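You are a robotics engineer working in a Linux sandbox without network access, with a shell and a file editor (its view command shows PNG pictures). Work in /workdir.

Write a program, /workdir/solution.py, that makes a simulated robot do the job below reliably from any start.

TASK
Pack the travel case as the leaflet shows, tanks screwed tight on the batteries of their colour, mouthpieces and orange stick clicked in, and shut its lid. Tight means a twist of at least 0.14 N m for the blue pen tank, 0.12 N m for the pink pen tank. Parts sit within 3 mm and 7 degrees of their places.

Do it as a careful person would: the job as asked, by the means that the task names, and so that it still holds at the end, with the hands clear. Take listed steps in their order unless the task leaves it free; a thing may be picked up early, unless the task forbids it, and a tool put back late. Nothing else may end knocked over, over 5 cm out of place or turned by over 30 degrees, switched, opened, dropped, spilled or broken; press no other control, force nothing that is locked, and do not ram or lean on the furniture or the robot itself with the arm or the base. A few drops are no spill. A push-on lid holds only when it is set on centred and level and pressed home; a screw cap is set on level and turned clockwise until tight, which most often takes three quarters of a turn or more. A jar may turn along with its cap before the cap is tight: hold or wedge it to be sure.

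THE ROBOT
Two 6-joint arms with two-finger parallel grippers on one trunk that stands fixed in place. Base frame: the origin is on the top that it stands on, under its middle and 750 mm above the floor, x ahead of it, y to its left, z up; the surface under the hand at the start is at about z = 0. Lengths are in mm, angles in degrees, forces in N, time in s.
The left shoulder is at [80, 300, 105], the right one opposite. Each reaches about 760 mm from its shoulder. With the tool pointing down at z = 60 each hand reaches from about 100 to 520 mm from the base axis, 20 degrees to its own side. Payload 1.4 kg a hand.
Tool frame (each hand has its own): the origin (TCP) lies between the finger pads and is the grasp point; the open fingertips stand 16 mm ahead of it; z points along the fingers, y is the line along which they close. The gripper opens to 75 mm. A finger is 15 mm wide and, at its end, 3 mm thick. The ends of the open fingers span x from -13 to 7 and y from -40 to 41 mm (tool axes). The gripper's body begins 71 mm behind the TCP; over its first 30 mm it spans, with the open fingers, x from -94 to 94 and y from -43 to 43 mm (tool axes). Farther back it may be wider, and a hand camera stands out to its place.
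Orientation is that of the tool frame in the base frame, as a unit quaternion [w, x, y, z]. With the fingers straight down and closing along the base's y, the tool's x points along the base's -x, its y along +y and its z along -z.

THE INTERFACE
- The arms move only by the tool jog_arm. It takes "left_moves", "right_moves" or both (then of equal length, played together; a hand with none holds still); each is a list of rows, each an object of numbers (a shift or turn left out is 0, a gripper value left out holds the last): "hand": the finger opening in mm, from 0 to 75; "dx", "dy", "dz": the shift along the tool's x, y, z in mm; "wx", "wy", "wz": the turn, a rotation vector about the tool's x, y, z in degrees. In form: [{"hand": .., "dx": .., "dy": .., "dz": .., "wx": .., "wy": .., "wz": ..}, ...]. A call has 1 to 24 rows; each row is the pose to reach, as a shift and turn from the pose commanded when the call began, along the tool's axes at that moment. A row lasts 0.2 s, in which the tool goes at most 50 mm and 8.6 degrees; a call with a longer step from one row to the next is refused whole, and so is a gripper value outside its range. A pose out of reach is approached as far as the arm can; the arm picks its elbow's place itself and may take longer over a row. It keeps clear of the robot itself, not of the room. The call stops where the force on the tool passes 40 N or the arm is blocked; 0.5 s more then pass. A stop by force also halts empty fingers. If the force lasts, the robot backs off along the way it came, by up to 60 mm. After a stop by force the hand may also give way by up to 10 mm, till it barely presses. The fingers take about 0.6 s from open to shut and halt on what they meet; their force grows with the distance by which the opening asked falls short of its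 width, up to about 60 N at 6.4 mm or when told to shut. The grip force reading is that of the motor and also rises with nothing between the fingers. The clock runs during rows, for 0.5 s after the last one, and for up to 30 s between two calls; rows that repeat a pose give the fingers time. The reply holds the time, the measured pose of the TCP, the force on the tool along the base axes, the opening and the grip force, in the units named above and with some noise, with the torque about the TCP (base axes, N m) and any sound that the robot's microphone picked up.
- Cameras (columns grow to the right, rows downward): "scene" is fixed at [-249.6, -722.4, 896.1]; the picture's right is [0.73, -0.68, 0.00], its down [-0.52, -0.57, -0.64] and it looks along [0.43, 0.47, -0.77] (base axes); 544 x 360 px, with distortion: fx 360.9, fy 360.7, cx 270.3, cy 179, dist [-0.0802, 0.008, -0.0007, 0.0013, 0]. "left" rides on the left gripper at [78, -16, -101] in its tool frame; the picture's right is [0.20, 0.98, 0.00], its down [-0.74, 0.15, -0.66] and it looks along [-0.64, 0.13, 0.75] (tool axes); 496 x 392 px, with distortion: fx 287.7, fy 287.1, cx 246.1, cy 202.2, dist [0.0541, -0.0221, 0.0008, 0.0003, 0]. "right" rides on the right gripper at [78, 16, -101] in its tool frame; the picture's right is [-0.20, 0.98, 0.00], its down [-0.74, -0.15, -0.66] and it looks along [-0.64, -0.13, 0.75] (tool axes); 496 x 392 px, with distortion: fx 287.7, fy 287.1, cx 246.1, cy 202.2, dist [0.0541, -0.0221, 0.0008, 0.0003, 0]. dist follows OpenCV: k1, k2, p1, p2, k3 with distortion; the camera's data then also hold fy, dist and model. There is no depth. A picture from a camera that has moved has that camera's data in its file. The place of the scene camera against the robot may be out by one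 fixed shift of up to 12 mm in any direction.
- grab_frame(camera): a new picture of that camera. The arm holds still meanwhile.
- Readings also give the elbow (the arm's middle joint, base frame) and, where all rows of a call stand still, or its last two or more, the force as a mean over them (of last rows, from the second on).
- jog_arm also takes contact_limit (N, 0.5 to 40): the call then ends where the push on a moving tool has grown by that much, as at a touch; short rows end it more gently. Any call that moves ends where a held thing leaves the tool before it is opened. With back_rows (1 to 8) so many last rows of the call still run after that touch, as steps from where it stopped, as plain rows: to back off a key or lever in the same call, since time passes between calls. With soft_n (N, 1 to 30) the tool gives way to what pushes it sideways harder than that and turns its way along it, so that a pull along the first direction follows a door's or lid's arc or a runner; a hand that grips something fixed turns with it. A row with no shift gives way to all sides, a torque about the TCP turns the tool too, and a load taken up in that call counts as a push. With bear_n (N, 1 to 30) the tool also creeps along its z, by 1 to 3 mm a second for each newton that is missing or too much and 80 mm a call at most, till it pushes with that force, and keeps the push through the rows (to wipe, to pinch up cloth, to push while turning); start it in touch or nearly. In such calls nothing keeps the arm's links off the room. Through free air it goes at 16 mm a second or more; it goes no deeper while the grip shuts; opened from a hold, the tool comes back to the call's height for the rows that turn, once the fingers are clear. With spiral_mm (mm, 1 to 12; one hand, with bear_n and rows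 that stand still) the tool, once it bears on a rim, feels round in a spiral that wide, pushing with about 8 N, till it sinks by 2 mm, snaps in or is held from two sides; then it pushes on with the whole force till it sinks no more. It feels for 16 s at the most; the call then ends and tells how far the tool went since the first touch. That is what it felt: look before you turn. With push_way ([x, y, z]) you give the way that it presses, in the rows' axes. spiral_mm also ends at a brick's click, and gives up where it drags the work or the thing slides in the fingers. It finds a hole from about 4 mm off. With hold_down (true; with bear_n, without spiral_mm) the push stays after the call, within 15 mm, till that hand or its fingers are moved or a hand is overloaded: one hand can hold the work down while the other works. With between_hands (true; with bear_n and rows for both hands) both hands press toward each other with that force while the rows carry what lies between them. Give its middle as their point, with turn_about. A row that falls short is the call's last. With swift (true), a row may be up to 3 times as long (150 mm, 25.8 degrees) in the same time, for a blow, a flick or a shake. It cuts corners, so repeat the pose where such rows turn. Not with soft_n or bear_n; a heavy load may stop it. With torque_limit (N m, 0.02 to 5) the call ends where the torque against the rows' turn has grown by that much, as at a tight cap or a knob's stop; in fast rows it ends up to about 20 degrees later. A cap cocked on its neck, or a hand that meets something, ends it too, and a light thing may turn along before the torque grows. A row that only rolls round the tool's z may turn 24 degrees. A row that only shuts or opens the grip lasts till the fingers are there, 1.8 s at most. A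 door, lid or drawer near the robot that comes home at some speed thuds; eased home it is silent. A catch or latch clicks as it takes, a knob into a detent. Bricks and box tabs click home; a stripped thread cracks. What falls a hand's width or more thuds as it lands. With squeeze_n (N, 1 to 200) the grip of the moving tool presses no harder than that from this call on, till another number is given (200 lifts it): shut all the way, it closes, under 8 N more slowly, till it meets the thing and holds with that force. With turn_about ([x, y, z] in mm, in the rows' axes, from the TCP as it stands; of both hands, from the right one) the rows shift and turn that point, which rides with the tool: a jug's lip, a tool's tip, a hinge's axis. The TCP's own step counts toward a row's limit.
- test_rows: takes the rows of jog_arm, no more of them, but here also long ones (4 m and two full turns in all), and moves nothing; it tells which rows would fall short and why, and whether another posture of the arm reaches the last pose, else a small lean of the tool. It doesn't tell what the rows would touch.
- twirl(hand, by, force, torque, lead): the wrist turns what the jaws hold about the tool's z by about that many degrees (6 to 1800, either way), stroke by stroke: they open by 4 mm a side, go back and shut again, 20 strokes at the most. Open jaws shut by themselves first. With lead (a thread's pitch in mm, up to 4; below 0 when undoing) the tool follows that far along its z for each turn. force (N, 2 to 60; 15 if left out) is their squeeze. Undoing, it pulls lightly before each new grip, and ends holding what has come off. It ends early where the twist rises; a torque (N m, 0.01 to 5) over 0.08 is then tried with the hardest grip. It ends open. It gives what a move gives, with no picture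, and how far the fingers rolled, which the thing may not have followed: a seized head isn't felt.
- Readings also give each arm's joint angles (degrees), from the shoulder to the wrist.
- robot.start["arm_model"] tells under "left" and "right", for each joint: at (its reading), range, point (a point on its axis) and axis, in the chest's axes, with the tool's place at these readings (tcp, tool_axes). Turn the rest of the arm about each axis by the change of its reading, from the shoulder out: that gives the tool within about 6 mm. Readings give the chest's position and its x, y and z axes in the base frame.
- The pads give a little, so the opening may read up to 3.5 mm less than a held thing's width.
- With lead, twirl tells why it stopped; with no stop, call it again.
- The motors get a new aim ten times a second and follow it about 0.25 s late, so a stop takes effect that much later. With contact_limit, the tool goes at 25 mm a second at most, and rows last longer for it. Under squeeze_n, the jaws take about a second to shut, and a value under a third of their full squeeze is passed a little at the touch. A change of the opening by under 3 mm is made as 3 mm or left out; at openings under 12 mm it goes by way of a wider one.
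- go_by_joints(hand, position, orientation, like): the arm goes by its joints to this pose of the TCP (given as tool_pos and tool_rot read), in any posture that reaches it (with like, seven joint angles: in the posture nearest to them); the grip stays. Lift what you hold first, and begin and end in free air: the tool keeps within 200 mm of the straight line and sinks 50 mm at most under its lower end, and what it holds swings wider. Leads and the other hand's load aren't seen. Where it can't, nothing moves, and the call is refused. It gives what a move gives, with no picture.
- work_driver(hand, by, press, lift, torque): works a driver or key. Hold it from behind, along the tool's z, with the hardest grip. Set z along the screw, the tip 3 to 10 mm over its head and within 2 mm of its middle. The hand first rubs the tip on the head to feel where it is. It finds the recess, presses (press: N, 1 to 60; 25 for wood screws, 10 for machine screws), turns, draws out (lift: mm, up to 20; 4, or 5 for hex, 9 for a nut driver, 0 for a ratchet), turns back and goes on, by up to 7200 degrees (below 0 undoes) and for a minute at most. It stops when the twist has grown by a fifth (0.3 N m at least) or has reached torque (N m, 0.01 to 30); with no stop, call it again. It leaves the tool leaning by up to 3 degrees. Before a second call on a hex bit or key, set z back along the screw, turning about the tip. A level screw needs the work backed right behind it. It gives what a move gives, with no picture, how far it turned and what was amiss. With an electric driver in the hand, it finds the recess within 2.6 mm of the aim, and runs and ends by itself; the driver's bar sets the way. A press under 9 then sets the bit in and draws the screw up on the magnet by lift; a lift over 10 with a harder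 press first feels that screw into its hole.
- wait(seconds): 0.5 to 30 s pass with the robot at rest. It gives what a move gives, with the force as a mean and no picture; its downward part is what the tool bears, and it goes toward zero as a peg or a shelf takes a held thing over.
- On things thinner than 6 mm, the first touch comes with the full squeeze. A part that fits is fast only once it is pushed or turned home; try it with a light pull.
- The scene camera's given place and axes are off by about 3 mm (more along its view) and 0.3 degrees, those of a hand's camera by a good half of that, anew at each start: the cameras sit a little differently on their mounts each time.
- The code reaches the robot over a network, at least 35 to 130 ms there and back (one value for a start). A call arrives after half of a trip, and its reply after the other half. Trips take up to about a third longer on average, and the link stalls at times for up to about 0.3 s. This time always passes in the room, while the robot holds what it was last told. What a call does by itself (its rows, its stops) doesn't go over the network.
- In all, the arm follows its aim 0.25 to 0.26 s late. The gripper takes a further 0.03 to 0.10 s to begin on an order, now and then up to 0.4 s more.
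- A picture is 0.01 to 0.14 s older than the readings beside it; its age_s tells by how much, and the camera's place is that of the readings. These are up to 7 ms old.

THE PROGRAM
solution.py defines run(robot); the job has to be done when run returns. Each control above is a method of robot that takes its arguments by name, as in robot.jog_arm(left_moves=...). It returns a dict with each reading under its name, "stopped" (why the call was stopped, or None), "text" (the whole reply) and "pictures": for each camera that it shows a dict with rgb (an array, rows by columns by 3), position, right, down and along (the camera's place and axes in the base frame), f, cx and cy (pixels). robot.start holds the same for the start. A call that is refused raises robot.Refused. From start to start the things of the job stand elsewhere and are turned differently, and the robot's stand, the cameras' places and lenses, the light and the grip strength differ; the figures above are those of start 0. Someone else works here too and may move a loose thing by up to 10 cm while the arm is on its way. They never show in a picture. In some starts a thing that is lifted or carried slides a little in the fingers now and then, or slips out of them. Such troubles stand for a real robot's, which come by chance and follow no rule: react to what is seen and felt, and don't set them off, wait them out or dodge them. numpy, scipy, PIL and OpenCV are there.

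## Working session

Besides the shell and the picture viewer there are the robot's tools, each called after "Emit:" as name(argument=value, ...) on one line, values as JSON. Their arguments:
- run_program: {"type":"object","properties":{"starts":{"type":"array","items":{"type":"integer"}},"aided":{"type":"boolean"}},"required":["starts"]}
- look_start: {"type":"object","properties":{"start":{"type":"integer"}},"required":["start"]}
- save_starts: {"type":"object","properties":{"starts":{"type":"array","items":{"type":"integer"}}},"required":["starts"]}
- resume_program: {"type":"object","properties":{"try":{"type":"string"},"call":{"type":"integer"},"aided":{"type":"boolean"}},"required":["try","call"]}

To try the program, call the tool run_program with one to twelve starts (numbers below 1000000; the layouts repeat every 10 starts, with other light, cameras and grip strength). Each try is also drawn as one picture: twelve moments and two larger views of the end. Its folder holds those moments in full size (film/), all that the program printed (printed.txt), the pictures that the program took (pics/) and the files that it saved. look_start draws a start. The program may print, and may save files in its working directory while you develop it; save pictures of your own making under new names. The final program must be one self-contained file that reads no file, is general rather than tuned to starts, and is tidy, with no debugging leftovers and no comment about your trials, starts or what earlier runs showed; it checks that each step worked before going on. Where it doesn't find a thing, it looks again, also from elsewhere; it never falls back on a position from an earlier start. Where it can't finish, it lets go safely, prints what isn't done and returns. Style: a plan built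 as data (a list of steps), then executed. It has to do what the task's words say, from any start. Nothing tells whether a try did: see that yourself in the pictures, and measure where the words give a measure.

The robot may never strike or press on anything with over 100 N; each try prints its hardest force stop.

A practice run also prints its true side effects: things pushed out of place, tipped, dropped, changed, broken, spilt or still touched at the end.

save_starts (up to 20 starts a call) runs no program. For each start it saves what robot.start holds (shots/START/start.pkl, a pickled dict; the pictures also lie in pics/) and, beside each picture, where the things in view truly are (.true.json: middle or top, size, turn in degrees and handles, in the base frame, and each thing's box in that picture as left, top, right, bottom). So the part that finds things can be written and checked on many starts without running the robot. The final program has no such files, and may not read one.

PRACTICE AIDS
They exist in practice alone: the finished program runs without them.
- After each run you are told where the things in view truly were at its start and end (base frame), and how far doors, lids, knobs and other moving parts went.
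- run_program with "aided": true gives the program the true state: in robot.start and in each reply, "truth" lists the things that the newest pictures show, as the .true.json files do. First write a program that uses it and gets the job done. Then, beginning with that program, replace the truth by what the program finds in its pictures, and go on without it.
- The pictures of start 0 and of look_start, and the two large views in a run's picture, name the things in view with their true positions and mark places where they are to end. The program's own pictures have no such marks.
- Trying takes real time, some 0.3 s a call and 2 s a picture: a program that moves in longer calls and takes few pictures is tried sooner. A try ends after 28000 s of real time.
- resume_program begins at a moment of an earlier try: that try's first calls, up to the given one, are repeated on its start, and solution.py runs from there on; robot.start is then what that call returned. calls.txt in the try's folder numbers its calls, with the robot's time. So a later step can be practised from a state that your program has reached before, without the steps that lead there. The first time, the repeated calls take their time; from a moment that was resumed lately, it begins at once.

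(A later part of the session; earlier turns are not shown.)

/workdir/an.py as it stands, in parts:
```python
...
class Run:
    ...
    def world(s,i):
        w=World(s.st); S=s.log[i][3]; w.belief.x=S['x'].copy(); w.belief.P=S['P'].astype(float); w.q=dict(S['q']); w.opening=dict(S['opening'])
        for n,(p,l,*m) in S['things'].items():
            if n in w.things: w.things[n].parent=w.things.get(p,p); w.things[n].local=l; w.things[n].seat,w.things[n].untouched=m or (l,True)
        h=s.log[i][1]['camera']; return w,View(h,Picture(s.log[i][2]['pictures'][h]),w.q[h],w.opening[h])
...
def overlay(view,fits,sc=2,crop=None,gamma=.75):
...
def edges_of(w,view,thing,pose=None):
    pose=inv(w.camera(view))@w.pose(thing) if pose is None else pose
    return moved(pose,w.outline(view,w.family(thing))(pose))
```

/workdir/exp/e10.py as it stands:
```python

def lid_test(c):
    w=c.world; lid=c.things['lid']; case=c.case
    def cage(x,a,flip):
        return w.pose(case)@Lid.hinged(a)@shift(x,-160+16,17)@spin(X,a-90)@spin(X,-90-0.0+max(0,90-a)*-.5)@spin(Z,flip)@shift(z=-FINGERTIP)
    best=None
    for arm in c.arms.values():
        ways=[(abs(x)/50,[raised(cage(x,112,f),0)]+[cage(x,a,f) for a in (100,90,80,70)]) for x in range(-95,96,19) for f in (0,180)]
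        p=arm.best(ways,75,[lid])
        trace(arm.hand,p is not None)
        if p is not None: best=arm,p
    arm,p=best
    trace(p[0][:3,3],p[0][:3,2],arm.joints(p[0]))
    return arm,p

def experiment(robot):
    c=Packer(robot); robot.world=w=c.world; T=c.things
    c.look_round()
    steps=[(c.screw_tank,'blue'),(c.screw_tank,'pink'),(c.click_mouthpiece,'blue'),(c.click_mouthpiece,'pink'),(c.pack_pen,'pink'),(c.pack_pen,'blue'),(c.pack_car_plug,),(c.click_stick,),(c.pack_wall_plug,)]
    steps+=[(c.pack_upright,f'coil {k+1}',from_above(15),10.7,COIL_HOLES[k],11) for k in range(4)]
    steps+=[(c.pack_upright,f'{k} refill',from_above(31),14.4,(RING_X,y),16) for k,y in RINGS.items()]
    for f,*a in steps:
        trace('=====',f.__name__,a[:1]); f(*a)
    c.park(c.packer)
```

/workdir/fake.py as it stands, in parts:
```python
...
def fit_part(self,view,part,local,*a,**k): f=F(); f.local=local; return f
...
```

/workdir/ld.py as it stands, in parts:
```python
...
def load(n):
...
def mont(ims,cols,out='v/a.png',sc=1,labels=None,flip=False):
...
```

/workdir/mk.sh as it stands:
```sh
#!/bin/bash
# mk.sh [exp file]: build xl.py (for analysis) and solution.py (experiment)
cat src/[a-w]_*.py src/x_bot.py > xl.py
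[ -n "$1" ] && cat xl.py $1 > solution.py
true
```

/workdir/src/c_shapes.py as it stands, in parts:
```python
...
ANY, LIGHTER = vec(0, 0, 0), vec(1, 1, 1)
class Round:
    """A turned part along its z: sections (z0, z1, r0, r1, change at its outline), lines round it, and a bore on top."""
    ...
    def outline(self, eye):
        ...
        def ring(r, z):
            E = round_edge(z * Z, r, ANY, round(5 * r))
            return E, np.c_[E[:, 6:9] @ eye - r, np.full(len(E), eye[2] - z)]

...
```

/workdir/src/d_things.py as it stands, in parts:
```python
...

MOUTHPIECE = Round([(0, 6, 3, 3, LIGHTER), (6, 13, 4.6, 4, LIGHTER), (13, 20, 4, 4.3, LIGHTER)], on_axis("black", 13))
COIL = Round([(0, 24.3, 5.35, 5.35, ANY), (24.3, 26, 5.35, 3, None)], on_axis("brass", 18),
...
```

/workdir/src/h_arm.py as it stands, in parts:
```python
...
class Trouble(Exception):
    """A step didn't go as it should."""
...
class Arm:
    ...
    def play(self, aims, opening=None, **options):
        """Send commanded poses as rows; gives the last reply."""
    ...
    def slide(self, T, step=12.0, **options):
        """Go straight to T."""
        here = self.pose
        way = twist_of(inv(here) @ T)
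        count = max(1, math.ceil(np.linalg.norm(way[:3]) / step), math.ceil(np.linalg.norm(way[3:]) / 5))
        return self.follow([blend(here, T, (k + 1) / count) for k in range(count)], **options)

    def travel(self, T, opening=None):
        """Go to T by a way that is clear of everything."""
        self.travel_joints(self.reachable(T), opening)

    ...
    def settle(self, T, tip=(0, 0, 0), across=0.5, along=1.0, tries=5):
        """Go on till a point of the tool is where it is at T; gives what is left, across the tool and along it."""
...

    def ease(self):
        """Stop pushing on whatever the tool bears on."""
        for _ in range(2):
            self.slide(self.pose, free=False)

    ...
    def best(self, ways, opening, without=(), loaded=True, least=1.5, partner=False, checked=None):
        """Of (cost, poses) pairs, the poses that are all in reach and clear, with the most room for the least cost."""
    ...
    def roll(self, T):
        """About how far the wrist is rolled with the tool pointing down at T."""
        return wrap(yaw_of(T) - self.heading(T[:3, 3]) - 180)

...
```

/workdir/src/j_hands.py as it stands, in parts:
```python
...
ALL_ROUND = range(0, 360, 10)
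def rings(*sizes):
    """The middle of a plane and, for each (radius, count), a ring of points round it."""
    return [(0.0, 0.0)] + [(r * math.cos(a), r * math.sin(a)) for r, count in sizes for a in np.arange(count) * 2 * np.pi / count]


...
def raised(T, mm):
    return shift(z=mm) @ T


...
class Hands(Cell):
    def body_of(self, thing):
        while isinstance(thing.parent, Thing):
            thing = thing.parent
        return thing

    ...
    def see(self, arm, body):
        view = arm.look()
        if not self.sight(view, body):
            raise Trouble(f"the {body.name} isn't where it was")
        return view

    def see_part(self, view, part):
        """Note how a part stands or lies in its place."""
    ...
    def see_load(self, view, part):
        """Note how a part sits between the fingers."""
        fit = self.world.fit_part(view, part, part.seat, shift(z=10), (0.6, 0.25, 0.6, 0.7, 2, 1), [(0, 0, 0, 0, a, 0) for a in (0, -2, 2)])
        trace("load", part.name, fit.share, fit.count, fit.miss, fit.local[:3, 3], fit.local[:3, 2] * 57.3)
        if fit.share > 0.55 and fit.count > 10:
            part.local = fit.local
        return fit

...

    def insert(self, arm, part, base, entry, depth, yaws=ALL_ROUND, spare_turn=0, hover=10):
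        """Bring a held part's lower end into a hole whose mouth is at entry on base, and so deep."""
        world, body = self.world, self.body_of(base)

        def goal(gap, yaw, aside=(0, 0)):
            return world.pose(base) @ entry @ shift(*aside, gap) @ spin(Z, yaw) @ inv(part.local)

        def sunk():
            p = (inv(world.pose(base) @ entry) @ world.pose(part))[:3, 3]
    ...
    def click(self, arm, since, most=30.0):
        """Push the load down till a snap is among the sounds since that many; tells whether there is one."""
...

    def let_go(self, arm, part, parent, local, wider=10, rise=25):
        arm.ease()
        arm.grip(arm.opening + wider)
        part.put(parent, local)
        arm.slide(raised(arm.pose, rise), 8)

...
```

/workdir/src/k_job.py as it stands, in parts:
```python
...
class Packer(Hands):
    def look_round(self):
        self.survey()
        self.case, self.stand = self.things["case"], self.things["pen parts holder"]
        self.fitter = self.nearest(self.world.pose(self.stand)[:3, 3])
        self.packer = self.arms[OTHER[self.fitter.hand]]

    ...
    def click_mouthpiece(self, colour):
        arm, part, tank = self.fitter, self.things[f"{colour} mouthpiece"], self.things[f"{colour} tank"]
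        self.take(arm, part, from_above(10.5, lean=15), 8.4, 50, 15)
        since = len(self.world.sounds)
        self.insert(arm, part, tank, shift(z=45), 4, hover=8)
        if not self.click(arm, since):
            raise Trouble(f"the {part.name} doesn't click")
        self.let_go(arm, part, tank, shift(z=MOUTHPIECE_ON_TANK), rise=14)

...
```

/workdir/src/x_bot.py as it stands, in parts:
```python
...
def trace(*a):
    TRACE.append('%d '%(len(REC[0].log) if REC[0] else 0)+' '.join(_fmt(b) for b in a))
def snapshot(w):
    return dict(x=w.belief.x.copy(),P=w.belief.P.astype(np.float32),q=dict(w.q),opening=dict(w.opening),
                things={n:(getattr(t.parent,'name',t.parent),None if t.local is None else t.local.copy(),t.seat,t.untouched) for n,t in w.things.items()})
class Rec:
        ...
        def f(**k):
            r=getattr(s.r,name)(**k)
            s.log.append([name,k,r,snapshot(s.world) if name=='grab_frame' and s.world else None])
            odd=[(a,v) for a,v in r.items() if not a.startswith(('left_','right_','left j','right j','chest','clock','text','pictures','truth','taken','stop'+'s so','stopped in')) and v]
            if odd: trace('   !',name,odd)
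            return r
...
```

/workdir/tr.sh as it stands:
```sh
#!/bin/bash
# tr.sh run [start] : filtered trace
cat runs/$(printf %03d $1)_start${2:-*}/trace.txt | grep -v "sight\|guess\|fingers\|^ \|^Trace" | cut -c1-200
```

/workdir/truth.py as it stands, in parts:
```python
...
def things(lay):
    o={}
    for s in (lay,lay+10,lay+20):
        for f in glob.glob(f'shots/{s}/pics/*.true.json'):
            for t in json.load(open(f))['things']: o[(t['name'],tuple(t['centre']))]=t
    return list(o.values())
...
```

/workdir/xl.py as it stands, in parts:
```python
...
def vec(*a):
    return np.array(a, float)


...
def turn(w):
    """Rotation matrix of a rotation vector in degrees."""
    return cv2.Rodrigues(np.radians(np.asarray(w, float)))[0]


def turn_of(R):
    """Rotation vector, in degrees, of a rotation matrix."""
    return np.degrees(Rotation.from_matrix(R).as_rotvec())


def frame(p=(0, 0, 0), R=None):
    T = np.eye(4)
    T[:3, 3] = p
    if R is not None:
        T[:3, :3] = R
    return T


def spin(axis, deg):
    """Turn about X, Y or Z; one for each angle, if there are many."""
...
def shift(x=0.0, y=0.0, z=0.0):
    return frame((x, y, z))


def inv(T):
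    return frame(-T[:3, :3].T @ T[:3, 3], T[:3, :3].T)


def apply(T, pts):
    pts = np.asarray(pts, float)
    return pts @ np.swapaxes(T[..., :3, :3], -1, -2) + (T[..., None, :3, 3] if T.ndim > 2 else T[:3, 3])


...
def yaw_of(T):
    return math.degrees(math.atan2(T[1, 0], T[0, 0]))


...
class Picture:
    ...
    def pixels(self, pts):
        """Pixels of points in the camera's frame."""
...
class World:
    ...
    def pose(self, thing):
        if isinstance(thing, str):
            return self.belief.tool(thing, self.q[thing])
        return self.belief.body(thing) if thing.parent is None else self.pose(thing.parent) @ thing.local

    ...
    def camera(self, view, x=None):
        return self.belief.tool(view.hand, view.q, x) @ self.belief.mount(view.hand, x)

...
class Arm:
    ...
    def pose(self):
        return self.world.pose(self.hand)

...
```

```bash
cd /workdir && ./tr.sh 19 0 | awk '$1>150' | grep -v "offered\|stroke" | cut -c1-130 | head -75
```

```text
161 load blue battery 0.78 97 [-0.68 -0.16 0.02 0.37 0.79 -0.06] [1.85 -0.81 110.41] [-0.57 0.37 -57.30]
163 load blue battery 0.90 111 [-0.74 -0.11 0.08 0.32 0.81 -0.04] [1.81 -0.68 110.47] [-0.59 0.32 -57.30]
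165 load blue battery 0.86 106 [-0.51 -0.03 -0.16 0.63 0.36 -0.01] [1.26 -1.13 110.24] [-0.14 0.63 -57.30]
170 ready [0.62 0.23]
171 sunk [0.56 0.47 -4.15] [1.20 -1.80 0.80]
171 sunk [0.56 0.47 -4.15] [1.20 -1.80 0.80]
172 sunk [1.18 0.09 -14.89] [1.40 -2.00 3.50]
177 ===== screw_tank [pink]
179 part pink tank 0.88 65 [0.02 -0.01 0.00 -0.13 -0.09 -0.00]
181 part pink tank 0.93 76 [0.11 0.10 -0.00 -0.29 -0.30 -0.00]
187 grip pink tank 12.80 [-0.48 -0.00 37.13] [0.21 0.00 -57.30]
189 load pink tank 0.98 49 [0.04 -0.05 0.01 -0.64 0.26 0.00] [-0.32 0.25 37.14] [-0.05 -0.64 -57.30]
192 load pink tank 0.98 49 [0.05 0.08 0.02 -0.22 0.24 -0.01] [-0.32 0.18 37.15] [-0.02 -0.22 -57.30]
192 part pink battery 0.95 55 [0.04 0.01 -0.00 -0.17 -0.04 0.00]
194 load pink tank 0.98 49 [-0.02 -0.05 0.10 -0.48 0.28 0.00] [-0.37 0.17 37.23] [-0.06 -0.48 -57.30]
194 part pink battery 0.91 49 [0.07 -0.02 -0.00 -0.06 0.03 0.00]
199 ready [0.43 -0.25]
200 sunk [-0.36 0.11 -2.21] [0.10 -0.50 3.30]
204 turned [-0.43 -0.01 71.34]
206 load pink battery 0.94 126 [-0.09 -0.08 0.03 0.07 -0.30 0.01] [-0.90 0.57 108.56] [0.24 -0.41 -57.30]
206 meet 73.66 28.13 36
208 load pink battery 0.93 126 [-0.06 -0.04 -0.01 0.41 -0.21 0.00] [-0.72 0.02 108.52] [0.15 -0.07 -57.30]
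221 taken 12.50 [-44.65 -0.00 9.02] [57.30 0.00 -0.19] [0.50 0.80 0.70]
292 load pink battery 0.73 91 [0.53 -0.11 0.60 0.12 0.30 -0.01] [1.26 -0.33 110.00] [-0.16 0.12 -57.30]
294 load pink battery 0.92 115 [0.40 -0.04 0.82 0.06 0.42 -0.00] [1.35 -0.13 110.21] [-0.29 0.06 -57.30]
296 load pink battery 0.88 109 [0.50 -0.12 0.67 0.02 0.24 -0.01] [1.14 -0.16 110.06] [-0.10 0.02 -57.30]
298 ready [0.43 -0.90]
299 sunk [-0.38 -0.62 -5.49] [0.80 -0.90 0.20]
299 sunk [-0.38 -0.62 -5.49] [0.80 -0.90 0.20]
300 sunk [-0.19 -0.32 -15.70] [1.20 -1.90 3.70]
305 ===== click_mouthpiece [blue]
307 part blue mouthpiece 1.00 28 [0.18 0.20 0.02 -0.16 0.05 -0.00]
309 part blue mouthpiece 1.00 28 [0.19 0.22 0.03 -0.07 0.15 -0.00]
316 grip blue mouthpiece 8.10 [3.25 -0.00 26.54] [-15.55 0.00 -55.15]
318 load blue mouthpiece 0.73 8 [-0.28 -0.00 -0.13 0.02 -1.38 -0.01] [2.57 -0.01 26.48] [-14.21 0.02 -55.51]
320 load blue mouthpiece 0.55 6 [-0.46 0.02 -0.26 -0.03 -1.20 0.01] [2.45 0.03 26.34] [-14.39 -0.03 -55.46]
320 part blue battery 0.99 171 [0.27 0.17 0.01 -0.26 0.15 -0.00]
322 load blue mouthpiece 0.71 12 [1.03 -0.01 0.66 0.01 2.30 -0.00] [4.94 -0.02 27.05] [-17.75 0.01 -54.48]
322 part blue battery 0.99 155 [0.38 0.15 0.01 -0.15 0.11 -0.00]
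327 ready [0.69 -0.53]
328 sunk [2.94 1.95 -1.16] [0.10 -1.00 3.00]
330 load blue mouthpiece 0.64 7 [-0.54 0.05 -0.32 -0.08 -1.46 0.03] [2.29 0.07 26.29] [-14.14 -0.09 -55.53]
330 part blue battery 0.99 168 [0.16 0.21 0.02 -0.25 0.29 0.00]
335 ready [0.75 -0.05]
336 sunk [2.58 1.85 -1.22] [0.80 -3.60 5.50]
339 ready [0.31 0.33]
340 sunk [3.75 2.16 -1.07] [-0.90 3.50 -1.70]
342 load blue mouthpiece 0.73 8 [-0.39 0.02 -0.21 -0.02 -1.16 0.01] [2.53 0.02 26.39] [-14.43 -0.02 -55.45]
342 part blue battery 0.99 166 [0.04 0.09 0.01 0.33 -0.21 -0.00]
344 ready [0.12 0.16]
345 sunk [2.36 2.80 -1.29] [0.10 -0.20 2.40]
350 ready [0.25 0.42]
351 sunk [2.13 2.65 -1.46] [-0.30 -0.10 2.00]
352 ready [0.26 -0.56]
353 sunk [1.74 1.09 -1.18] [1.40 -1.10 3.90]
355 load blue mouthpiece 0.42 5 [-0.11 -0.03 -0.03 0.09 -0.38 -0.04] [3.03 -0.06 26.52] [-15.18 0.09 -55.25]
355 part blue battery 0.99 164 [0.22 -0.03 0.01 -0.19 0.32 -0.00]
357 ready [0.34 0.23]
358 sunk [2.80 1.18 -0.71] [1.00 -2.60 4.80]
360 ready [0.19 -0.18]
361 sunk [4.23 1.65 -0.89] [0.00 0.00 3.20]
364 ready [0.33 0.57]
365 sunk [4.53 3.84 -0.91] [0.20 -1.50 4.00]
367 load blue mouthpiece 0.73 8 [-0.41 0.00 -0.22 0.00 -1.01 -0.00] [2.55 0.00 26.37] [-14.57 0.00 -55.42]
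367 part blue battery 0.99 169 [-0.03 0.02 0.01 -0.04 -0.02 -0.00]
372 ready [0.37 0.36]
373 sunk [2.78 4.01 -1.03] [-1.70 -0.50 1.60]
376 ready [0.44 -0.26]
377 sunk [2.27 3.46 -0.90] [-0.10 1.80 0.70]
378 ready [0.33 -0.41]
379 sunk [0.52 2.63 -0.86] [0.80 -0.10 2.70]
381 load blue mouthpiece 0.25 3 [-0.18 0.03 -0.12 -0.04 -0.67 0.01] [2.88 0.04 26.45] [-14.90 -0.04 -55.33]
381 part blue battery 0.99 164 [0.11 0.05 0.01 -0.12 0.36 0.00]
383 ready [0.27 0.53]
384 sunk [0.89 1.61 -1.42] [0.50 -0.10 3.90]
```

```bash
cd /workdir && python3 - <<'EOF'
from an import *
r=Run(19,0); ims=[];lab=[]
print([i for i in r.pics if i>305])
for i in (308,315,317,319,321,329,341,366):
    w,v=r.world(i); t=w.things['blue mouthpiece']
    c=v.pic.pixels(apply(inv(w.camera(v))@w.pose(t),Z*5)).astype(int)
    ims.append(overlay(v,[edges_of(w,v,t),edges_of(w,v,w.things['blue battery'])],6,(c[0]-28,c[1]-36,c[0]+28,c[1]+36),.6)); lab.append(i)
mont(ims,4,'v/a.png',1,lab)
EOF
```

```text
[306, 308, 315, 317, 319, 321, 329, 341, 354, 366, 380, 393]
```

View /workdir/v/a.png

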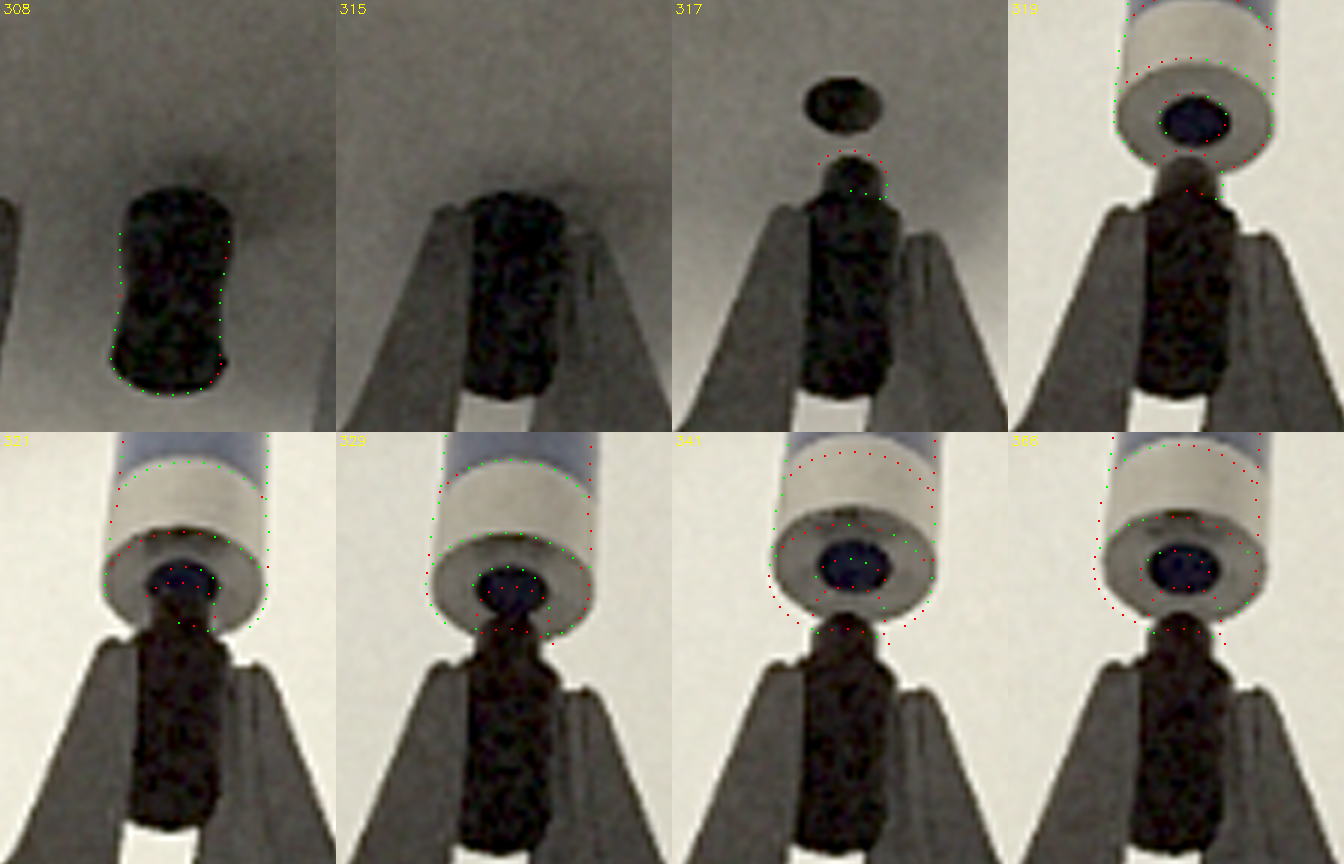

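```bash
cd /workdir && ./tr.sh 16 0 | tail -42 | cut -c1-170; sed -n 1,45p exp/e8.py | cut -c1-220 | tail -22
```

```text
130 seen [2.58 2.44 0.40] [0.10 -1.00 5.50] 8.10
131    ! jog_arm [[stopped stopped in row 3 (left hand): it sank and bears again, or is held from two sides; the commanded pose is now the measured one] [the left tool we
131 spiral [1.25 6.30 -3.79] [-0.30 -0.30 0.60] 8.10
131 12.80 
132    ! jog_arm [[stops so far 1, the hardest at 40 N]]
132 bear 5 [3.84 8.37 -4.74] [-1.00 -0.50 7.00] 8.10
133    ! jog_arm [[stops so far 1, the hardest at 40 N]]
133 bear 10 [9.55 12.82 -5.59] [-0.50 -1.40 13.60] 8.10
134    ! jog_arm [[stops so far 1, the hardest at 40 N]]
134 bear 15 [13.91 16.21 -6.78] [-1.50 0.30 15.90] 8.10
135    ! jog_arm [[stops so far 1, the hardest at 40 N]]
135 bear 20 [18.28 19.46 -8.63] [-2.10 2.30 19.40] 8.10
136    ! jog_arm [[stops so far 1, the hardest at 40 N]]
136 bear 25 [20.60 21.49 -11.85] [-2.90 3.30 24.00] 8.10
137    ! jog_arm [[stops so far 1, the hardest at 40 N]]
137 bear 30 [21.44 22.10 -14.69] [-4.00 4.90 30.30] 8.10
139    ! jog_arm [[stops so far 1, the hardest at 40 N]]
140    ! jog_arm [[stops so far 1, the hardest at 40 N]]
141 set 0.25 [21.49 22.24 29.53]
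142    ! jog_arm [[stops so far 1, the hardest at 40 N]]
143    ! jog_arm [[stops so far 1, the hardest at 40 N]]
144    ! jog_arm [[stops so far 1, the hardest at 40 N]]
145    ! jog_arm [[stops so far 1, the hardest at 40 N]]
146    ! jog_arm [[stops so far 1, the hardest at 40 N]]
147    ! jog_arm [[stops so far 1, the hardest at 40 N]]
148    ! jog_arm [[stops so far 1, the hardest at 40 N]]
149 part blue tank 0.20 24 [-0.18 -0.31 -0.01 0.20 -0.15 -0.02] tool miss [-0.11 -1.60 -1.13 0.27 -0.32 -0.01]
150    ! jog_arm [[stops so far 1, the hardest at 40 N]]
151    ! jog_arm [[stops so far 1, the hardest at 40 N]]
152    ! jog_arm [[stops so far 1, the hardest at 40 N]]
153    ! jog_arm [[stops so far 1, the hardest at 40 N]]
154 part blue tank 0.26 32 [0.39 -0.11 0.00 0.06 0.05 0.19] tool miss [-0.24 0.19 -0.88 0.02 -0.32 -0.13]
154 settled [0.30 -0.88]
155    ! jog_arm [[stops so far 1, the hardest at 40 N]]
156    ! jog_arm [[stops so far 1, the hardest at 40 N]]
157 grip 12.80 [0.49 0.01 -0.82 0.08 -0.43 -0.09] [-0.73 0.14 43.25] [-0.11 -0.06 -57.30]
158    ! jog_arm [[stops so far 1, the hardest at 40 N]]
159 load blue tank 0.54 27 [0.99 0.30 0.12 0.79 -0.18 0.07] [-1.60 -0.56 43.13] [0.61 -0.43 -57.30]
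160    ! jog_arm [[stops so far 1, the hardest at 40 N]]
161    ! jog_arm [[stops so far 1, the hardest at 40 N]]
162    ! jog_arm [[stops so far 1, the hardest at 40 N]]
163    ! jog_arm [[stops so far 1, the hardest at 40 N]]
    w=c.world; part.parent,part.local=base,inv(w.pose(base))@w.pose(part)
    arm.grip(arm.opening+wide); v=c.see(arm,c.body_of(base))
    f=w.fit_part(v,part,(.3,.3,3),(1,1,1)); trace('set',f.share,f.local[:3,3])
def experiment(robot):
    c=Hands(robot); robot.world=w=c.world; T=c.things
    c.survey()
    A=c.nearest(w.pose(T['refill holder'])[:3,3]); B=c.arms[OTHER[A.hand]]; case=T['case']; stand=T['pen parts holder']
    rnd=lambda h,t=0:[spin(Z,a)@from_above(h)@shift(z=16.3)@spin(Y,t)@shift(z=-16.3) for a in range(0,360,10)]
    p=T['stick']; c.pick(B,p,[spin(Z,a)@from_above(22) for a in (0,180)],10,50,25)
    wh=peg(c,B,p,T['wall plug'],shift(z=46),8,(0,180)); press(c,B,wh,(5,10,15,20,25,30))
    B.slide(raised(B.pose,12),4); B.look(); B.slide(raised(B.pose,-12),4,free=False); leave(c,B,p,T['wall plug']); B.slide(raised(B.pose,25))
    p=T['blue tank']; bat=T['blue battery']; c.pick(B,p,rnd(27),14,40,25); wh=peg(c,B,p,bat,shift(z=74),2); press(c,B,wh,(5,))
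    for k in range(2):
        r=B.call('twirl',hand=B.hand,by=200,force=20,lead=1.0); B.forget_aim(); trace('twirl',r['clock'],r['text'].split('clock')[0],B.opening,B.q)
        v=c.see(B,stand); wh('twirled')
    p.parent,p.local=bat,shift(z=70); B.grip(32); v=c.see(B,stand)
    f=w.fit_part(v,bat,(.3,.3,.1),(1.5,1.5,.1)); trace('stack',f.share,f.count,twist_of(inv(bat.local)@f.local)); bat.local=f.local
    f=w.fit_part(v,p,(.1,.1,2),(.1,.1,.1)); trace('tank',f.share,f.count,f.local[:3,3]); p.local=f.local
    B.slide(raised(B.pose,25))
    m=T['blue mouthpiece']; c.pick(B,m,rnd(10.5,-10),9,50,25); wh=peg(c,B,m,p,shift(z=45),6); press(c,B,wh,(5,10,15,20,25,30)); leave(c,B,m,p)
    B.slide(raised(B.pose,15))
    c.pick(B,p,rnd(27),14,40,12); B.slide(raised(B.pose,-12),4,free=False); B.grip(30); B.slide(raised(B.pose,25),5); B.look()
```

```bash
cd /workdir && grep "^12[5-9]\|^13[01]" runs/016_start0/trace.txt | grep -v "sight\|\[\[stops so" | cut -c1-420; python3 - <<'EOF'
from an import *
r=Run(16,0); ims=[]
print([i for i in r.pics if 120<i<160])
for i in [i for i in r.pics if 127<i<156][:4]:
    w,v=r.world(i)
    ims.append(overlay(v,[],6,(215,195,280,285),.6))
mont(ims,4,'v/a.png',1)
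EOF
```

```text
125 low [0.42 0.30 3.21] [1.10 -1.70 0.30] 8.10
126 seen [0.25 0.59 3.23] [1.10 -1.70 0.30] 8.10
128 [0.21 0.70]
128 ready [-0.13 0.13 2.71] [0.70 -0.90 2.10] 8.10
129 down [2.54 1.68 -0.30] [0.10 -1.00 5.50] 8.10
130 seen [2.58 2.44 0.40] [0.10 -1.00 5.50] 8.10
131    ! jog_arm [[stopped stopped in row 3 (left hand): it sank and bears again, or is held from two sides; the commanded pose is now the measured one] [the left tool went since the first touch [2.60 2.40 -4.20]] [heard snap] [stops so far 1, the hardest at 40 N] [stopped in row 3 (left hand) it sank and bears again, or is held from two sides; the commanded pose is now the measured one]]
131 spiral [1.25 6.30 -3.79] [-0.30 -0.30 0.60] 8.10
131 12.80 
[121, 123, 125, 129, 137, 140, 148, 153, 156, 158]
```

```bash
cd /workdir && python3 - <<'EOF'
s=open('src/d_things.py').read()
s=s.replace("MOUTHPIECE = Round([(0, 6, 3, 3, LIGHTER)","MOUTHPIECE = Round([(0, 6, 2.6, 2.6, LIGHTER)")
open('src/d_things.py','w').write(s)
s=open('src/c_shapes.py').read()
s=s.replace("round(5 * r))","round(12 + 3.5 * r))")
open('src/c_shapes.py','w').write(s)
s=open('src/h_arm.py').read()
s=s.replace('''    def ease(self):''','''    def bear(self, T, more):
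        """Bear down harder by so many mm of command, and steer the tool back over T and to its attitude."""
        miss = (T - self.pose)[:3, 3] * vec(0.7, 0.7, 0) - more * Z
        lean = turn(0.7 * turn_of(T[:3, :3] @ self.pose[:3, :3].T))
        return self.play([frame(self.aim[:3, 3] + miss, lean @ self.aim[:3, :3])])

    def ease(self):''')
open('src/h_arm.py','w').write(s)
s=open('src/j_hands.py').read()
a=s.index('    def insert('); b=s.index('    def let_go(')
s=s[:a]+'''    def insert(self, arm, part, base, entry, depth, yaws=ALL_ROUND, spare_turn=0, hover=12, click=0):
        """Bring a held part's lower end into a hole whose mouth is at entry on base, and so deep.

        A part that has to click is pushed with up to that many newtons.
        """
        world, body, heard = self.world, self.body_of(base), len(self.world.sounds)

        def goal(gap, yaw, aside=(0, 0)):
            return world.pose(base) @ entry @ shift(*aside, gap) @ spin(Z, yaw) @ inv(part.local)

        def sunk():
            p = (inv(world.pose(base) @ entry) @ world.pose(part))[:3, 3]
            trace("sunk", p, world.force[arm.hand])
            return -p[2]

        def look():
            view = self.see(arm, body)
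            if base is not body:
                self.see_part(view, base)
            return view

        def clicks(T):
            for _ in range(click // 2 + 2):
                if "snap" in world.sounds[heard:] or world.force[arm.hand][2] > click or arm.bear(T, 2.5)["stopped"]:
                    break
                sunk()
            arm.ease()
            return "snap" in world.sounds[heard:]

        ways = [(0.02 * abs(arm.roll(goal(0, yaw - spare_turn / 2))),
                 [goal(hover, yaw)] + [goal(-depth, yaw - turned) for turned in range(0, spare_turn + 1, 30)]) for yaw in yaws]
        poses = arm.best(ways, arm.opening + 8, [] if base is body else [base], loaded=False)
        if poses is None:
            raise Trouble(f"no room to set the {part.name}")
        yaw = yaw_of(inv(world.pose(base) @ entry) @ poses[0] @ part.local)
        arm.travel(goal(hover, yaw))
        self.see_load(look(), part)
        for attempt, aside in enumerate(rings() + rings((0.9, 5), (1.8, 9))):
            arm.slide(goal(3, yaw, aside), 6)
            if attempt < 2 or attempt % 3 == 0 or click:
                look()
            trace("ready", arm.settle(goal(2.5, yaw, aside), part.local[:3, 3], across=0.45))
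            arm.slide(goal(-2 if click else -min(depth, 4) - 1.5, yaw, aside), 2, free=False)
            if clicks(goal(0, yaw, aside)) if click else sunk() > min(depth / 2, 2):
                break
        else:
            raise Trouble(f"the {part.name} doesn't go in")
        if depth > 4 and not click:
            arm.slide(raised(arm.pose, sunk() - depth - 1), 3, free=False)
        sunk()

'''+s[b:]
open('src/j_hands.py','w').write(s)
s=open('src/k_job.py').read()
s=s.replace('''        since = len(self.world.sounds)
        self.insert(arm, part, tank, shift(z=45), 4, hover=8)
        if not self.click(arm, since):
            raise Trouble(f"the {part.name} doesn't click")
''','''        self.insert(arm, part, tank, shift(z=45), 6, hover=10, click=18)
''').replace('''        since = len(self.world.sounds)
        self.insert(arm, stick, plug, shift(z=46), 4, (0,))
        if not self.click(arm, since):
            raise Trouble("the stick doesn't click")
''','''        self.insert(arm, stick, plug, shift(z=46), 8, (0,), click=28)
''')
open('src/k_job.py','w').write(s)
s=open('src/x_bot.py').read()
s+='''
def save_state(c,tag):
    w=c.world; S=snapshot(w); S['P']=w.belief.P.copy(); S['aims']={h:(a.aim,a.aim_doubt) for h,a in c.arms.items()}
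    pickle.dump(S,open(f'state_{tag}.pkl','wb'))
def load_state(c,path):
    S=pickle.load(open(path,'rb')); w=c.world; w.belief.x,w.belief.P=S['x'],S['P'].astype(float)
    for n,(p,l,seat,u) in S['things'].items(): t=w.things[n]; t.parent,t.local,t.seat,t.untouched=w.things.get(p,p),l,seat,u
    for h,a in c.arms.items():
        if 'aims' in S: a.aim,a.aim_doubt=S['aims'][h]
    c.survey=lambda:None
'''
open('src/x_bot.py','w').write(s)
s=open('exp/e10.py').read()
s=s[s.index('def experiment'):]
s=s.replace("    c.look_round()\n","    if RESUME: load_state(c,RESUME[0])\n    c.look_round()\n").replace('''    for f,*a in steps:
        trace('=====',f.__name__,a[:1]); f(*a)''','''    for k,(f,*a) in enumerate(steps):
        if RESUME and k<RESUME[1]: continue
        trace('=====',k,f.__name__,a[:1]); save_state(c,k); f(*a)''')
open('exp/e10.py','w').write('\nRESUME=None\n'+s)
EOF
./mk.sh exp/e10.py; python3 fake.py 0; rm -f log.pkl state_*.pkl; sed -n '300,309p' runs/019_start0/calls.txt | cut -c1-150; python3 - <<'EOF'
from an import *
r=Run(19,0)
for i in (317,319,321,329):
    w,v=r.world(i); t=w.things['blue mouthpiece']; f=w.fit_part(v,t,t.seat,shift(z=10),(.6,.25,.6,.7,2,1)); print(i,f.share,f.count,f.miss)
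pickle.dump(r.log[306][3],open('st.pkl','wb')); print(r.log[305][0],r.log[306][0])
EOF
```

```text
0 calls 527 pics 167 robot s 769 cpu 26.8
300 545.7 s jog_arm
301 546.5 s jog_arm
302 547.3 s jog_arm
303 548.2 s jog_arm
304 549.0 s jog_arm
305 550.4 s jog_arm
306 554.5 s jog_arm
307 554.6 s grab_frame
308 556.1 s jog_arm
309 556.2 s grab_frame
317 1.0 16 [-0.1   0.1  -0.11 -0.19 -0.91  0.07]
319 0.75 12 [-0.27  0.11 -0.24 -0.24 -0.67  0.09]
321 0.47058823529411764 8 [ 0.17  0.04  0.07 -0.08  0.43  0.03]
329 0.75 12 [-0.32  0.11 -0.27 -0.22 -0.84  0.08]
jog_arm grab_frame
```

```bash
cd /workdir && cat > rs.sh <<'EOF'
#!/bin/bash
# rs.sh exp state_file step : build solution.py that resumes
./mk.sh $1; sed -i "s#^RESUME=None#RESUME=('$(realpath $2)',$3)#" solution.py; grep -c "^RESUME=(" solution.py
EOF
chmod +x rs.sh; ./rs.sh exp/e10.py st.pkl 2
```

```text
1
```

Emit:
resume_program(try="019_start0", call=306, aided=true)

```text
start 0: the program ran to its end; ended at 1253 s after 609 calls; force stops 0; side effects: none; picture: runs/020_start0/film.png
truly, at the start (base frame, mm): travel case middle [213.0, -240.0, 11.0], turned -87.0 degrees; blue pen battery middle [207.0, 108.0, 41.0], turned -92.0 degrees; pink pen battery middle [205.0, 58.0, 41.0], turned -92.0 degrees; white wall plug middle [192.0, -17.0, 27.0], turned 178.0 degrees; short car plug middle [132.0, -492.0, 21.0], turned -178.0 degrees; tobacco refill middle [231.0, -511.0, 27.0], turned -88.0 degrees; brass pen coil middle [179.0, -421.0, 18.0], turned -88.0 degrees; menthol refill middle [227.0, -420.0, 27.0], turned -88.0 degrees; brass pen coil middle [180.0, -467.0, 18.0], turned -88.0 degrees; vanilla refill middle [229.0, -465.0, 27.0], turned -88.0 degrees; brass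 pen coil middle [182.0, -513.0, 18.0], turned -88.0 degrees; cherry refill middle [233.0, -557.0, 27.0], turned -88.0 degrees; brass pen coil middle [184.0, -559.0, 18.0], turned -88.0 degrees; blue pen tank middle [158.0, 60.0, 31.0], turned -92.0 degrees; pink pen tank middle [160.0, 110.0, 31.0], turned -92.0 degrees; orange charging stick middle [117.0, -14.0, 29.0], turned 178.0 degrees
truly, at the end (base frame, mm): travel case middle [213.0, -240.0, 11.0], turned -87.0 degrees; blue pen battery middle [155.0, -180.0, 20.0], turned 3.0 degrees; pink pen battery middle [187.0, -179.0, 20.0], turned 3.0 degrees; white wall plug middle [227.0, -162.0, 23.0], turned -42.0 degrees; short car plug middle [232.0, -263.0, 22.0], turned -177.0 degrees; tobacco refill middle [272.0, -324.0, 29.0], turned -96.0 degrees; menthol refill middle [237.0, -326.0, 29.0], turned -147.0 degrees; vanilla refill middle [200.0, -328.0, 29.0], turned -127.0 degrees; cherry refill middle [164.0, -330.0, 29.0], turned -107.0 degrees; blue pen tank middle [158.0, -236.0, 20.0], turned 3.0 degrees; pink pen tank middle [190.0, -235.0, 20.0], turned -177.0 degrees; orange charging stick middle [229.0, -194.0, 23.0], turned 72.0 degrees; blue staff t-shirt middle [234.0, 350.0, 41.0], its own corners (two of the hem, then the upper outer ends) [[232.0, 481.0, 4.0], [257.0, 331.0, 2.0], [127.0, 446.0, 1.0], [298.0, 434.0, 1.0]], the middle of its top edge [208.0, 220.0, 7.0], 13% lying open; travel case lid middle [349.0, -233.0, 88.0], turned to 112.0 degrees (shut 0.0, open 112.0); refill holder middle [182.0, -490.0, 7.0], turned -88.0 degrees; travel case leaflet middle [514.0, 103.0, 133.0], turned -94.0 degrees
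truly, parts that move: travel case lid turns from 0 (shut) to 112 (open) degrees: 112 at the start, 112 to 112 on the way, 112 at the end
```

```bash
cd /workdir && ./tr.sh 20 0 | grep -v "offered\|stroke\| part \| load \|meet\|lean" | cut -c1-120 | awk '/=====/{n++} n<=7' | sed 's/  */ /g' | head -120
```

```text
0 ===== 2 click_mouthpiece [blue]
11 grip blue mouthpiece 8.10 [2.96 0.00 26.15] [-14.62 -0.00 -55.40]
22 ready [0.48 -0.01]
24 sunk [2.20 1.66 -0.53] [0.30 -0.70 3.10]
25 sunk [1.77 1.40 -0.84] [-0.30 -1.00 5.20]
26 sunk [2.10 0.71 -1.23] [-1.30 2.70 2.00]
27 sunk [1.62 1.75 -1.91] [-1.10 1.80 4.70]
28 sunk [1.75 1.45 -2.74] [-0.70 1.20 6.00]
29 sunk [2.09 1.42 -3.42] [-2.30 1.60 6.30]
30 sunk [2.26 1.52 -3.97] [0.80 -0.80 10.50]
31 ! jog_arm [[heard snap]]
31 sunk [0.12 0.46 -6.98] [0.20 -1.10 9.20]
33 sunk [0.74 1.61 -5.92] [-1.20 -0.70 0.00]
38 ===== 3 click_mouthpiece [pink]
50 grip pink mouthpiece 7.80 [3.36 -0.00 26.52] [-14.83 0.00 -55.35]
60 ready [0.16 0.90]
62 sunk [1.52 1.10 -0.95] [-0.80 1.00 1.50]
63 sunk [1.69 1.50 -1.59] [-0.90 0.40 4.00]
64 sunk [1.99 1.42 -1.90] [0.00 -0.90 6.10]
65 sunk [2.69 0.82 -2.34] [2.20 -0.40 7.80]
66 sunk [1.75 1.71 -3.23] [-0.20 -1.00 7.80]
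67 sunk [1.90 0.78 -3.87] [0.40 -0.60 9.10]
68 sunk [1.93 0.63 -4.53] [0.60 0.20 8.80]
69 ! jog_arm [[heard snap]]
69 sunk [0.40 0.94 -7.48] [-2.40 2.60 7.30]
71 sunk [1.90 1.71 -6.27] [-1.10 3.70 -2.70]
76 ===== 4 pack_pen [pink]
88 grip pink battery 12.80 [0.82 0.00 107.28] [0.27 -0.00 -57.30]
101 taken 12.50 [-48.38 0.00 11.46] [57.30 -0.00 -0.45] [0.90 -1.30 0.50]
113 ready [0.24 0.35]
113 at [-0.20 -0.52 15.91] [57.30 0.47 -0.19] [-1.00 -2.20 0.30] [-51.61 -22.83 25.02]
115 at [0.77 -0.76 7.07] [57.30 0.30 -0.12] [-0.20 0.10 -0.30] [-50.63 -23.22 16.23]
117 at [0.95 -0.69 4.95] [57.30 0.20 0.12] [-2.90 -1.20 2.30] [-50.42 -23.26 14.31]
119 at [0.87 -0.89 4.46] [57.30 0.31 0.22] [0.00 1.60 4.60] [-50.49 -23.36 13.91]
121 at [0.86 -0.83 4.32] [57.30 0.27 0.24] [-0.50 0.00 6.80] [-50.50 -23.32 13.79]
123 at [1.00 -0.66 4.22] [57.30 0.19 0.24] [-0.20 0.80 8.80] [-50.36 -23.23 13.69]
129 lies 0.00 0 [-99.75 -23.00 15.00] [57.30 0.00 0.00]
129 ===== 5 pack_pen [blue]
143 grip blue battery 12.80 [-0.16 -0.00 108.35] [0.21 0.00 -57.30]
155 taken 12.50 [-49.04 -0.00 11.34] [57.30 0.00 0.20] [-1.10 -0.30 -0.20]
170 ready [0.69 0.04]
170 at [0.41 -0.41 15.84] [57.30 0.00 -0.47] [-0.20 0.10 -0.20] [-50.08 -55.08 24.87]
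172 at [0.61 -0.02 5.32] [57.30 0.02 0.27] [0.70 0.40 2.30] [-49.81 -54.71 14.98]
174 at [0.46 -0.18 4.89] [57.30 0.13 0.25] [1.80 -0.70 3.80] [-49.96 -54.77 14.53]
176 at [0.62 -0.04 4.71] [57.30 0.05 0.32] [0.90 0.10 5.20] [-49.79 -54.72 14.42]
178 at [0.44 -0.29 4.70] [57.30 0.04 0.33] [0.90 -1.20 7.60] [-49.97 -54.97 14.41]
180 at [0.57 -0.09 4.61] [57.30 0.04 0.33] [-0.50 -0.90 10.10] [-49.84 -54.77 14.32]
186 lies 0.00 0 [-99.75 -55.00 15.00] [57.30 -0.00 0.00]
186 ===== 6 pack_car_plug []
197 grip car plug 19.40 [24.76 -0.00 13.38] [-57.30 0.00 -0.38]
203 ready [0.36 0.74]
203 at [0.20 -0.27 19.63] [57.30 -0.09 -0.21] [-0.10 -0.40 0.60] [24.30 17.86 30.74]
205 at [0.18 0.48 14.22] [57.30 -0.07 -0.14] [0.00 -1.10 2.50] [24.29 18.63 25.36]
207 at [-0.38 0.98 12.78] [57.30 -0.06 -0.16] [-0.20 -0.70 0.70] [23.74 19.13 23.91]
209 at [-0.30 1.27 11.39] [57.30 -0.08 -0.15] [0.90 -0.40 3.20] [23.82 19.45 22.52]
215 lies 0.90 27 [3.09 16.62 17.21] [57.30 -0.30 -0.32]
215 ===== 7 click_stick []
225 grip stick 9.30 [0.14 -0.00 38.87] [-0.02 0.00 -57.30]
233 ready [0.04 -0.77]
235 sunk [-0.48 -0.20 -0.50] [-0.30 -1.50 3.80]
236 sunk [-0.28 -0.37 -0.80] [0.50 -2.00 6.60]
237 sunk [-0.59 0.68 -0.39] [1.80 -4.60 6.90]
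238 sunk [-0.14 -0.67 -0.78] [-0.20 0.00 6.80]
239 sunk [-0.03 -0.86 -0.99] [-1.10 0.50 6.80]
240 sunk [-0.59 0.26 -1.10] [-0.80 2.20 7.00]
241 sunk [-0.59 0.36 -1.20] [0.30 0.50 9.30]
242 sunk [-0.26 -0.30 -1.31] [0.90 -0.70 11.60]
243 sunk [-0.48 0.17 -1.30] [-0.20 -2.40 12.40]
244 sunk [-0.37 -0.11 -1.51] [-1.10 -2.40 14.20]
245 sunk [-0.38 -0.01 -1.61] [0.00 -2.20 14.70]
246 sunk [-0.59 0.25 -2.09] [-2.90 3.70 13.10]
247 sunk [-0.19 -0.09 -2.21] [-0.50 -0.30 16.80]
248 sunk [-0.29 0.10 -2.31] [-0.70 -0.20 16.30]
249 sunk [-0.20 0.11 -2.51] [-0.40 -1.40 19.50]
250 sunk [-0.09 -0.08 -2.51] [0.70 -1.80 21.40]
259 ready [0.47 -0.15]
261 sunk [0.55 0.41 -0.25] [2.00 -4.30 4.10]
262 sunk [0.68 0.20 -0.47] [0.90 -2.40 5.70]
263 sunk [0.73 -0.15 -0.65] [0.00 -0.20 5.30]
264 sunk [-0.09 -0.51 -0.71] [-1.90 5.80 3.50]
265 sunk [0.20 0.80 -0.93] [-0.30 -2.90 8.60]
266 sunk [0.62 0.33 -1.04] [0.90 0.00 8.60]
267 sunk [0.07 0.41 -1.28] [-2.20 4.00 6.90]
268 sunk [0.52 0.29 -1.20] [0.40 -2.20 11.60]
269 sunk [0.46 0.35 -1.32] [0.90 -2.50 12.40]
270 sunk [0.23 0.65 -1.72] [-1.70 0.90 11.10]
271 sunk [0.16 0.06 -1.62] [1.10 -3.00 15.70]
272 sunk [0.23 0.75 -2.01] [-1.40 0.10 13.50]
273 sunk [0.33 0.66 -2.12] [-0.20 -0.50 16.20]
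274 sunk [0.36 0.46 -2.29] [-1.00 0.20 15.90]
275 sunk [0.15 0.54 -2.39] [-0.80 0.00 18.10]
276 sunk [0.15 0.64 -2.49] [-1.00 -1.30 20.20]
285 ready [1.33 0.05]
287 sunk [0.58 -0.63 -0.14] [0.70 -2.50 5.10]
288 sunk [0.30 -0.09 -0.42] [-0.50 0.80 3.40]
289 sunk [0.41 -0.37 -0.52] [-0.30 0.10 5.10]
290 sunk [0.40 -0.18 -0.62] [0.30 -0.70 5.50]
291 sunk [0.29 0.01 -0.72] [0.50 -1.10 8.00]
292 sunk [0.40 -0.18 -0.82] [0.80 -1.70 9.30]
293 sunk [0.45 -0.24 -0.93] [1.30 -4.30 11.40]
294 sunk [0.36 -0.06 -0.89] [0.20 -5.90 12.90]
295 sunk [0.48 -0.44 -1.36] [-1.50 1.90 10.00]
296 sunk [0.54 -0.48 -1.20] [-0.30 -2.30 13.10]
297 sunk [0.42 -0.10 -1.59] [-0.80 1.50 13.30]
298 sunk [0.51 -0.19 -1.80] [-0.60 -0.30 15.60]
299 sunk [0.83 -0.66 -1.71] [1.20 -1.60 18.00]
300 sunk [0.50 0.10 -2.00] [-1.00 -1.50 18.50]
301 sunk [0.50 0.11 -2.10] [-0.30 -2.60 19.80]
302 sunk [0.53 0.16 -2.31] [0.60 -2.40 23.20]
311 ready [0.99 0.40]
313 sunk [0.95 0.63 -1.80] [0.30 -1.20 2.50]
314 sunk [1.29 1.00 -2.55] [0.00 -3.30 4.50]
315 sunk [1.09 0.72 -2.76] [-2.40 3.50 2.20]
316 sunk [1.20 0.78 -2.99] [-0.30 -3.70 5.60]
317 sunk [0.55 0.73 -3.45] [-2.40 3.80 3.80]
318 sunk [1.08 0.88 -5.18] [-0.30 -1.70 5.90]
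319 sunk [1.00 0.78 -5.35] [-0.70 -1.10 8.00]
320 sunk [0.98 1.26 -5.75] [-0.90 -2.00 9.20]
321 sunk [0.69 1.16 -6.12] [-1.40 1.00 9.10]
322 sunk [1.03 1.14 -6.24] [-0.50 -0.70 11.50]
```

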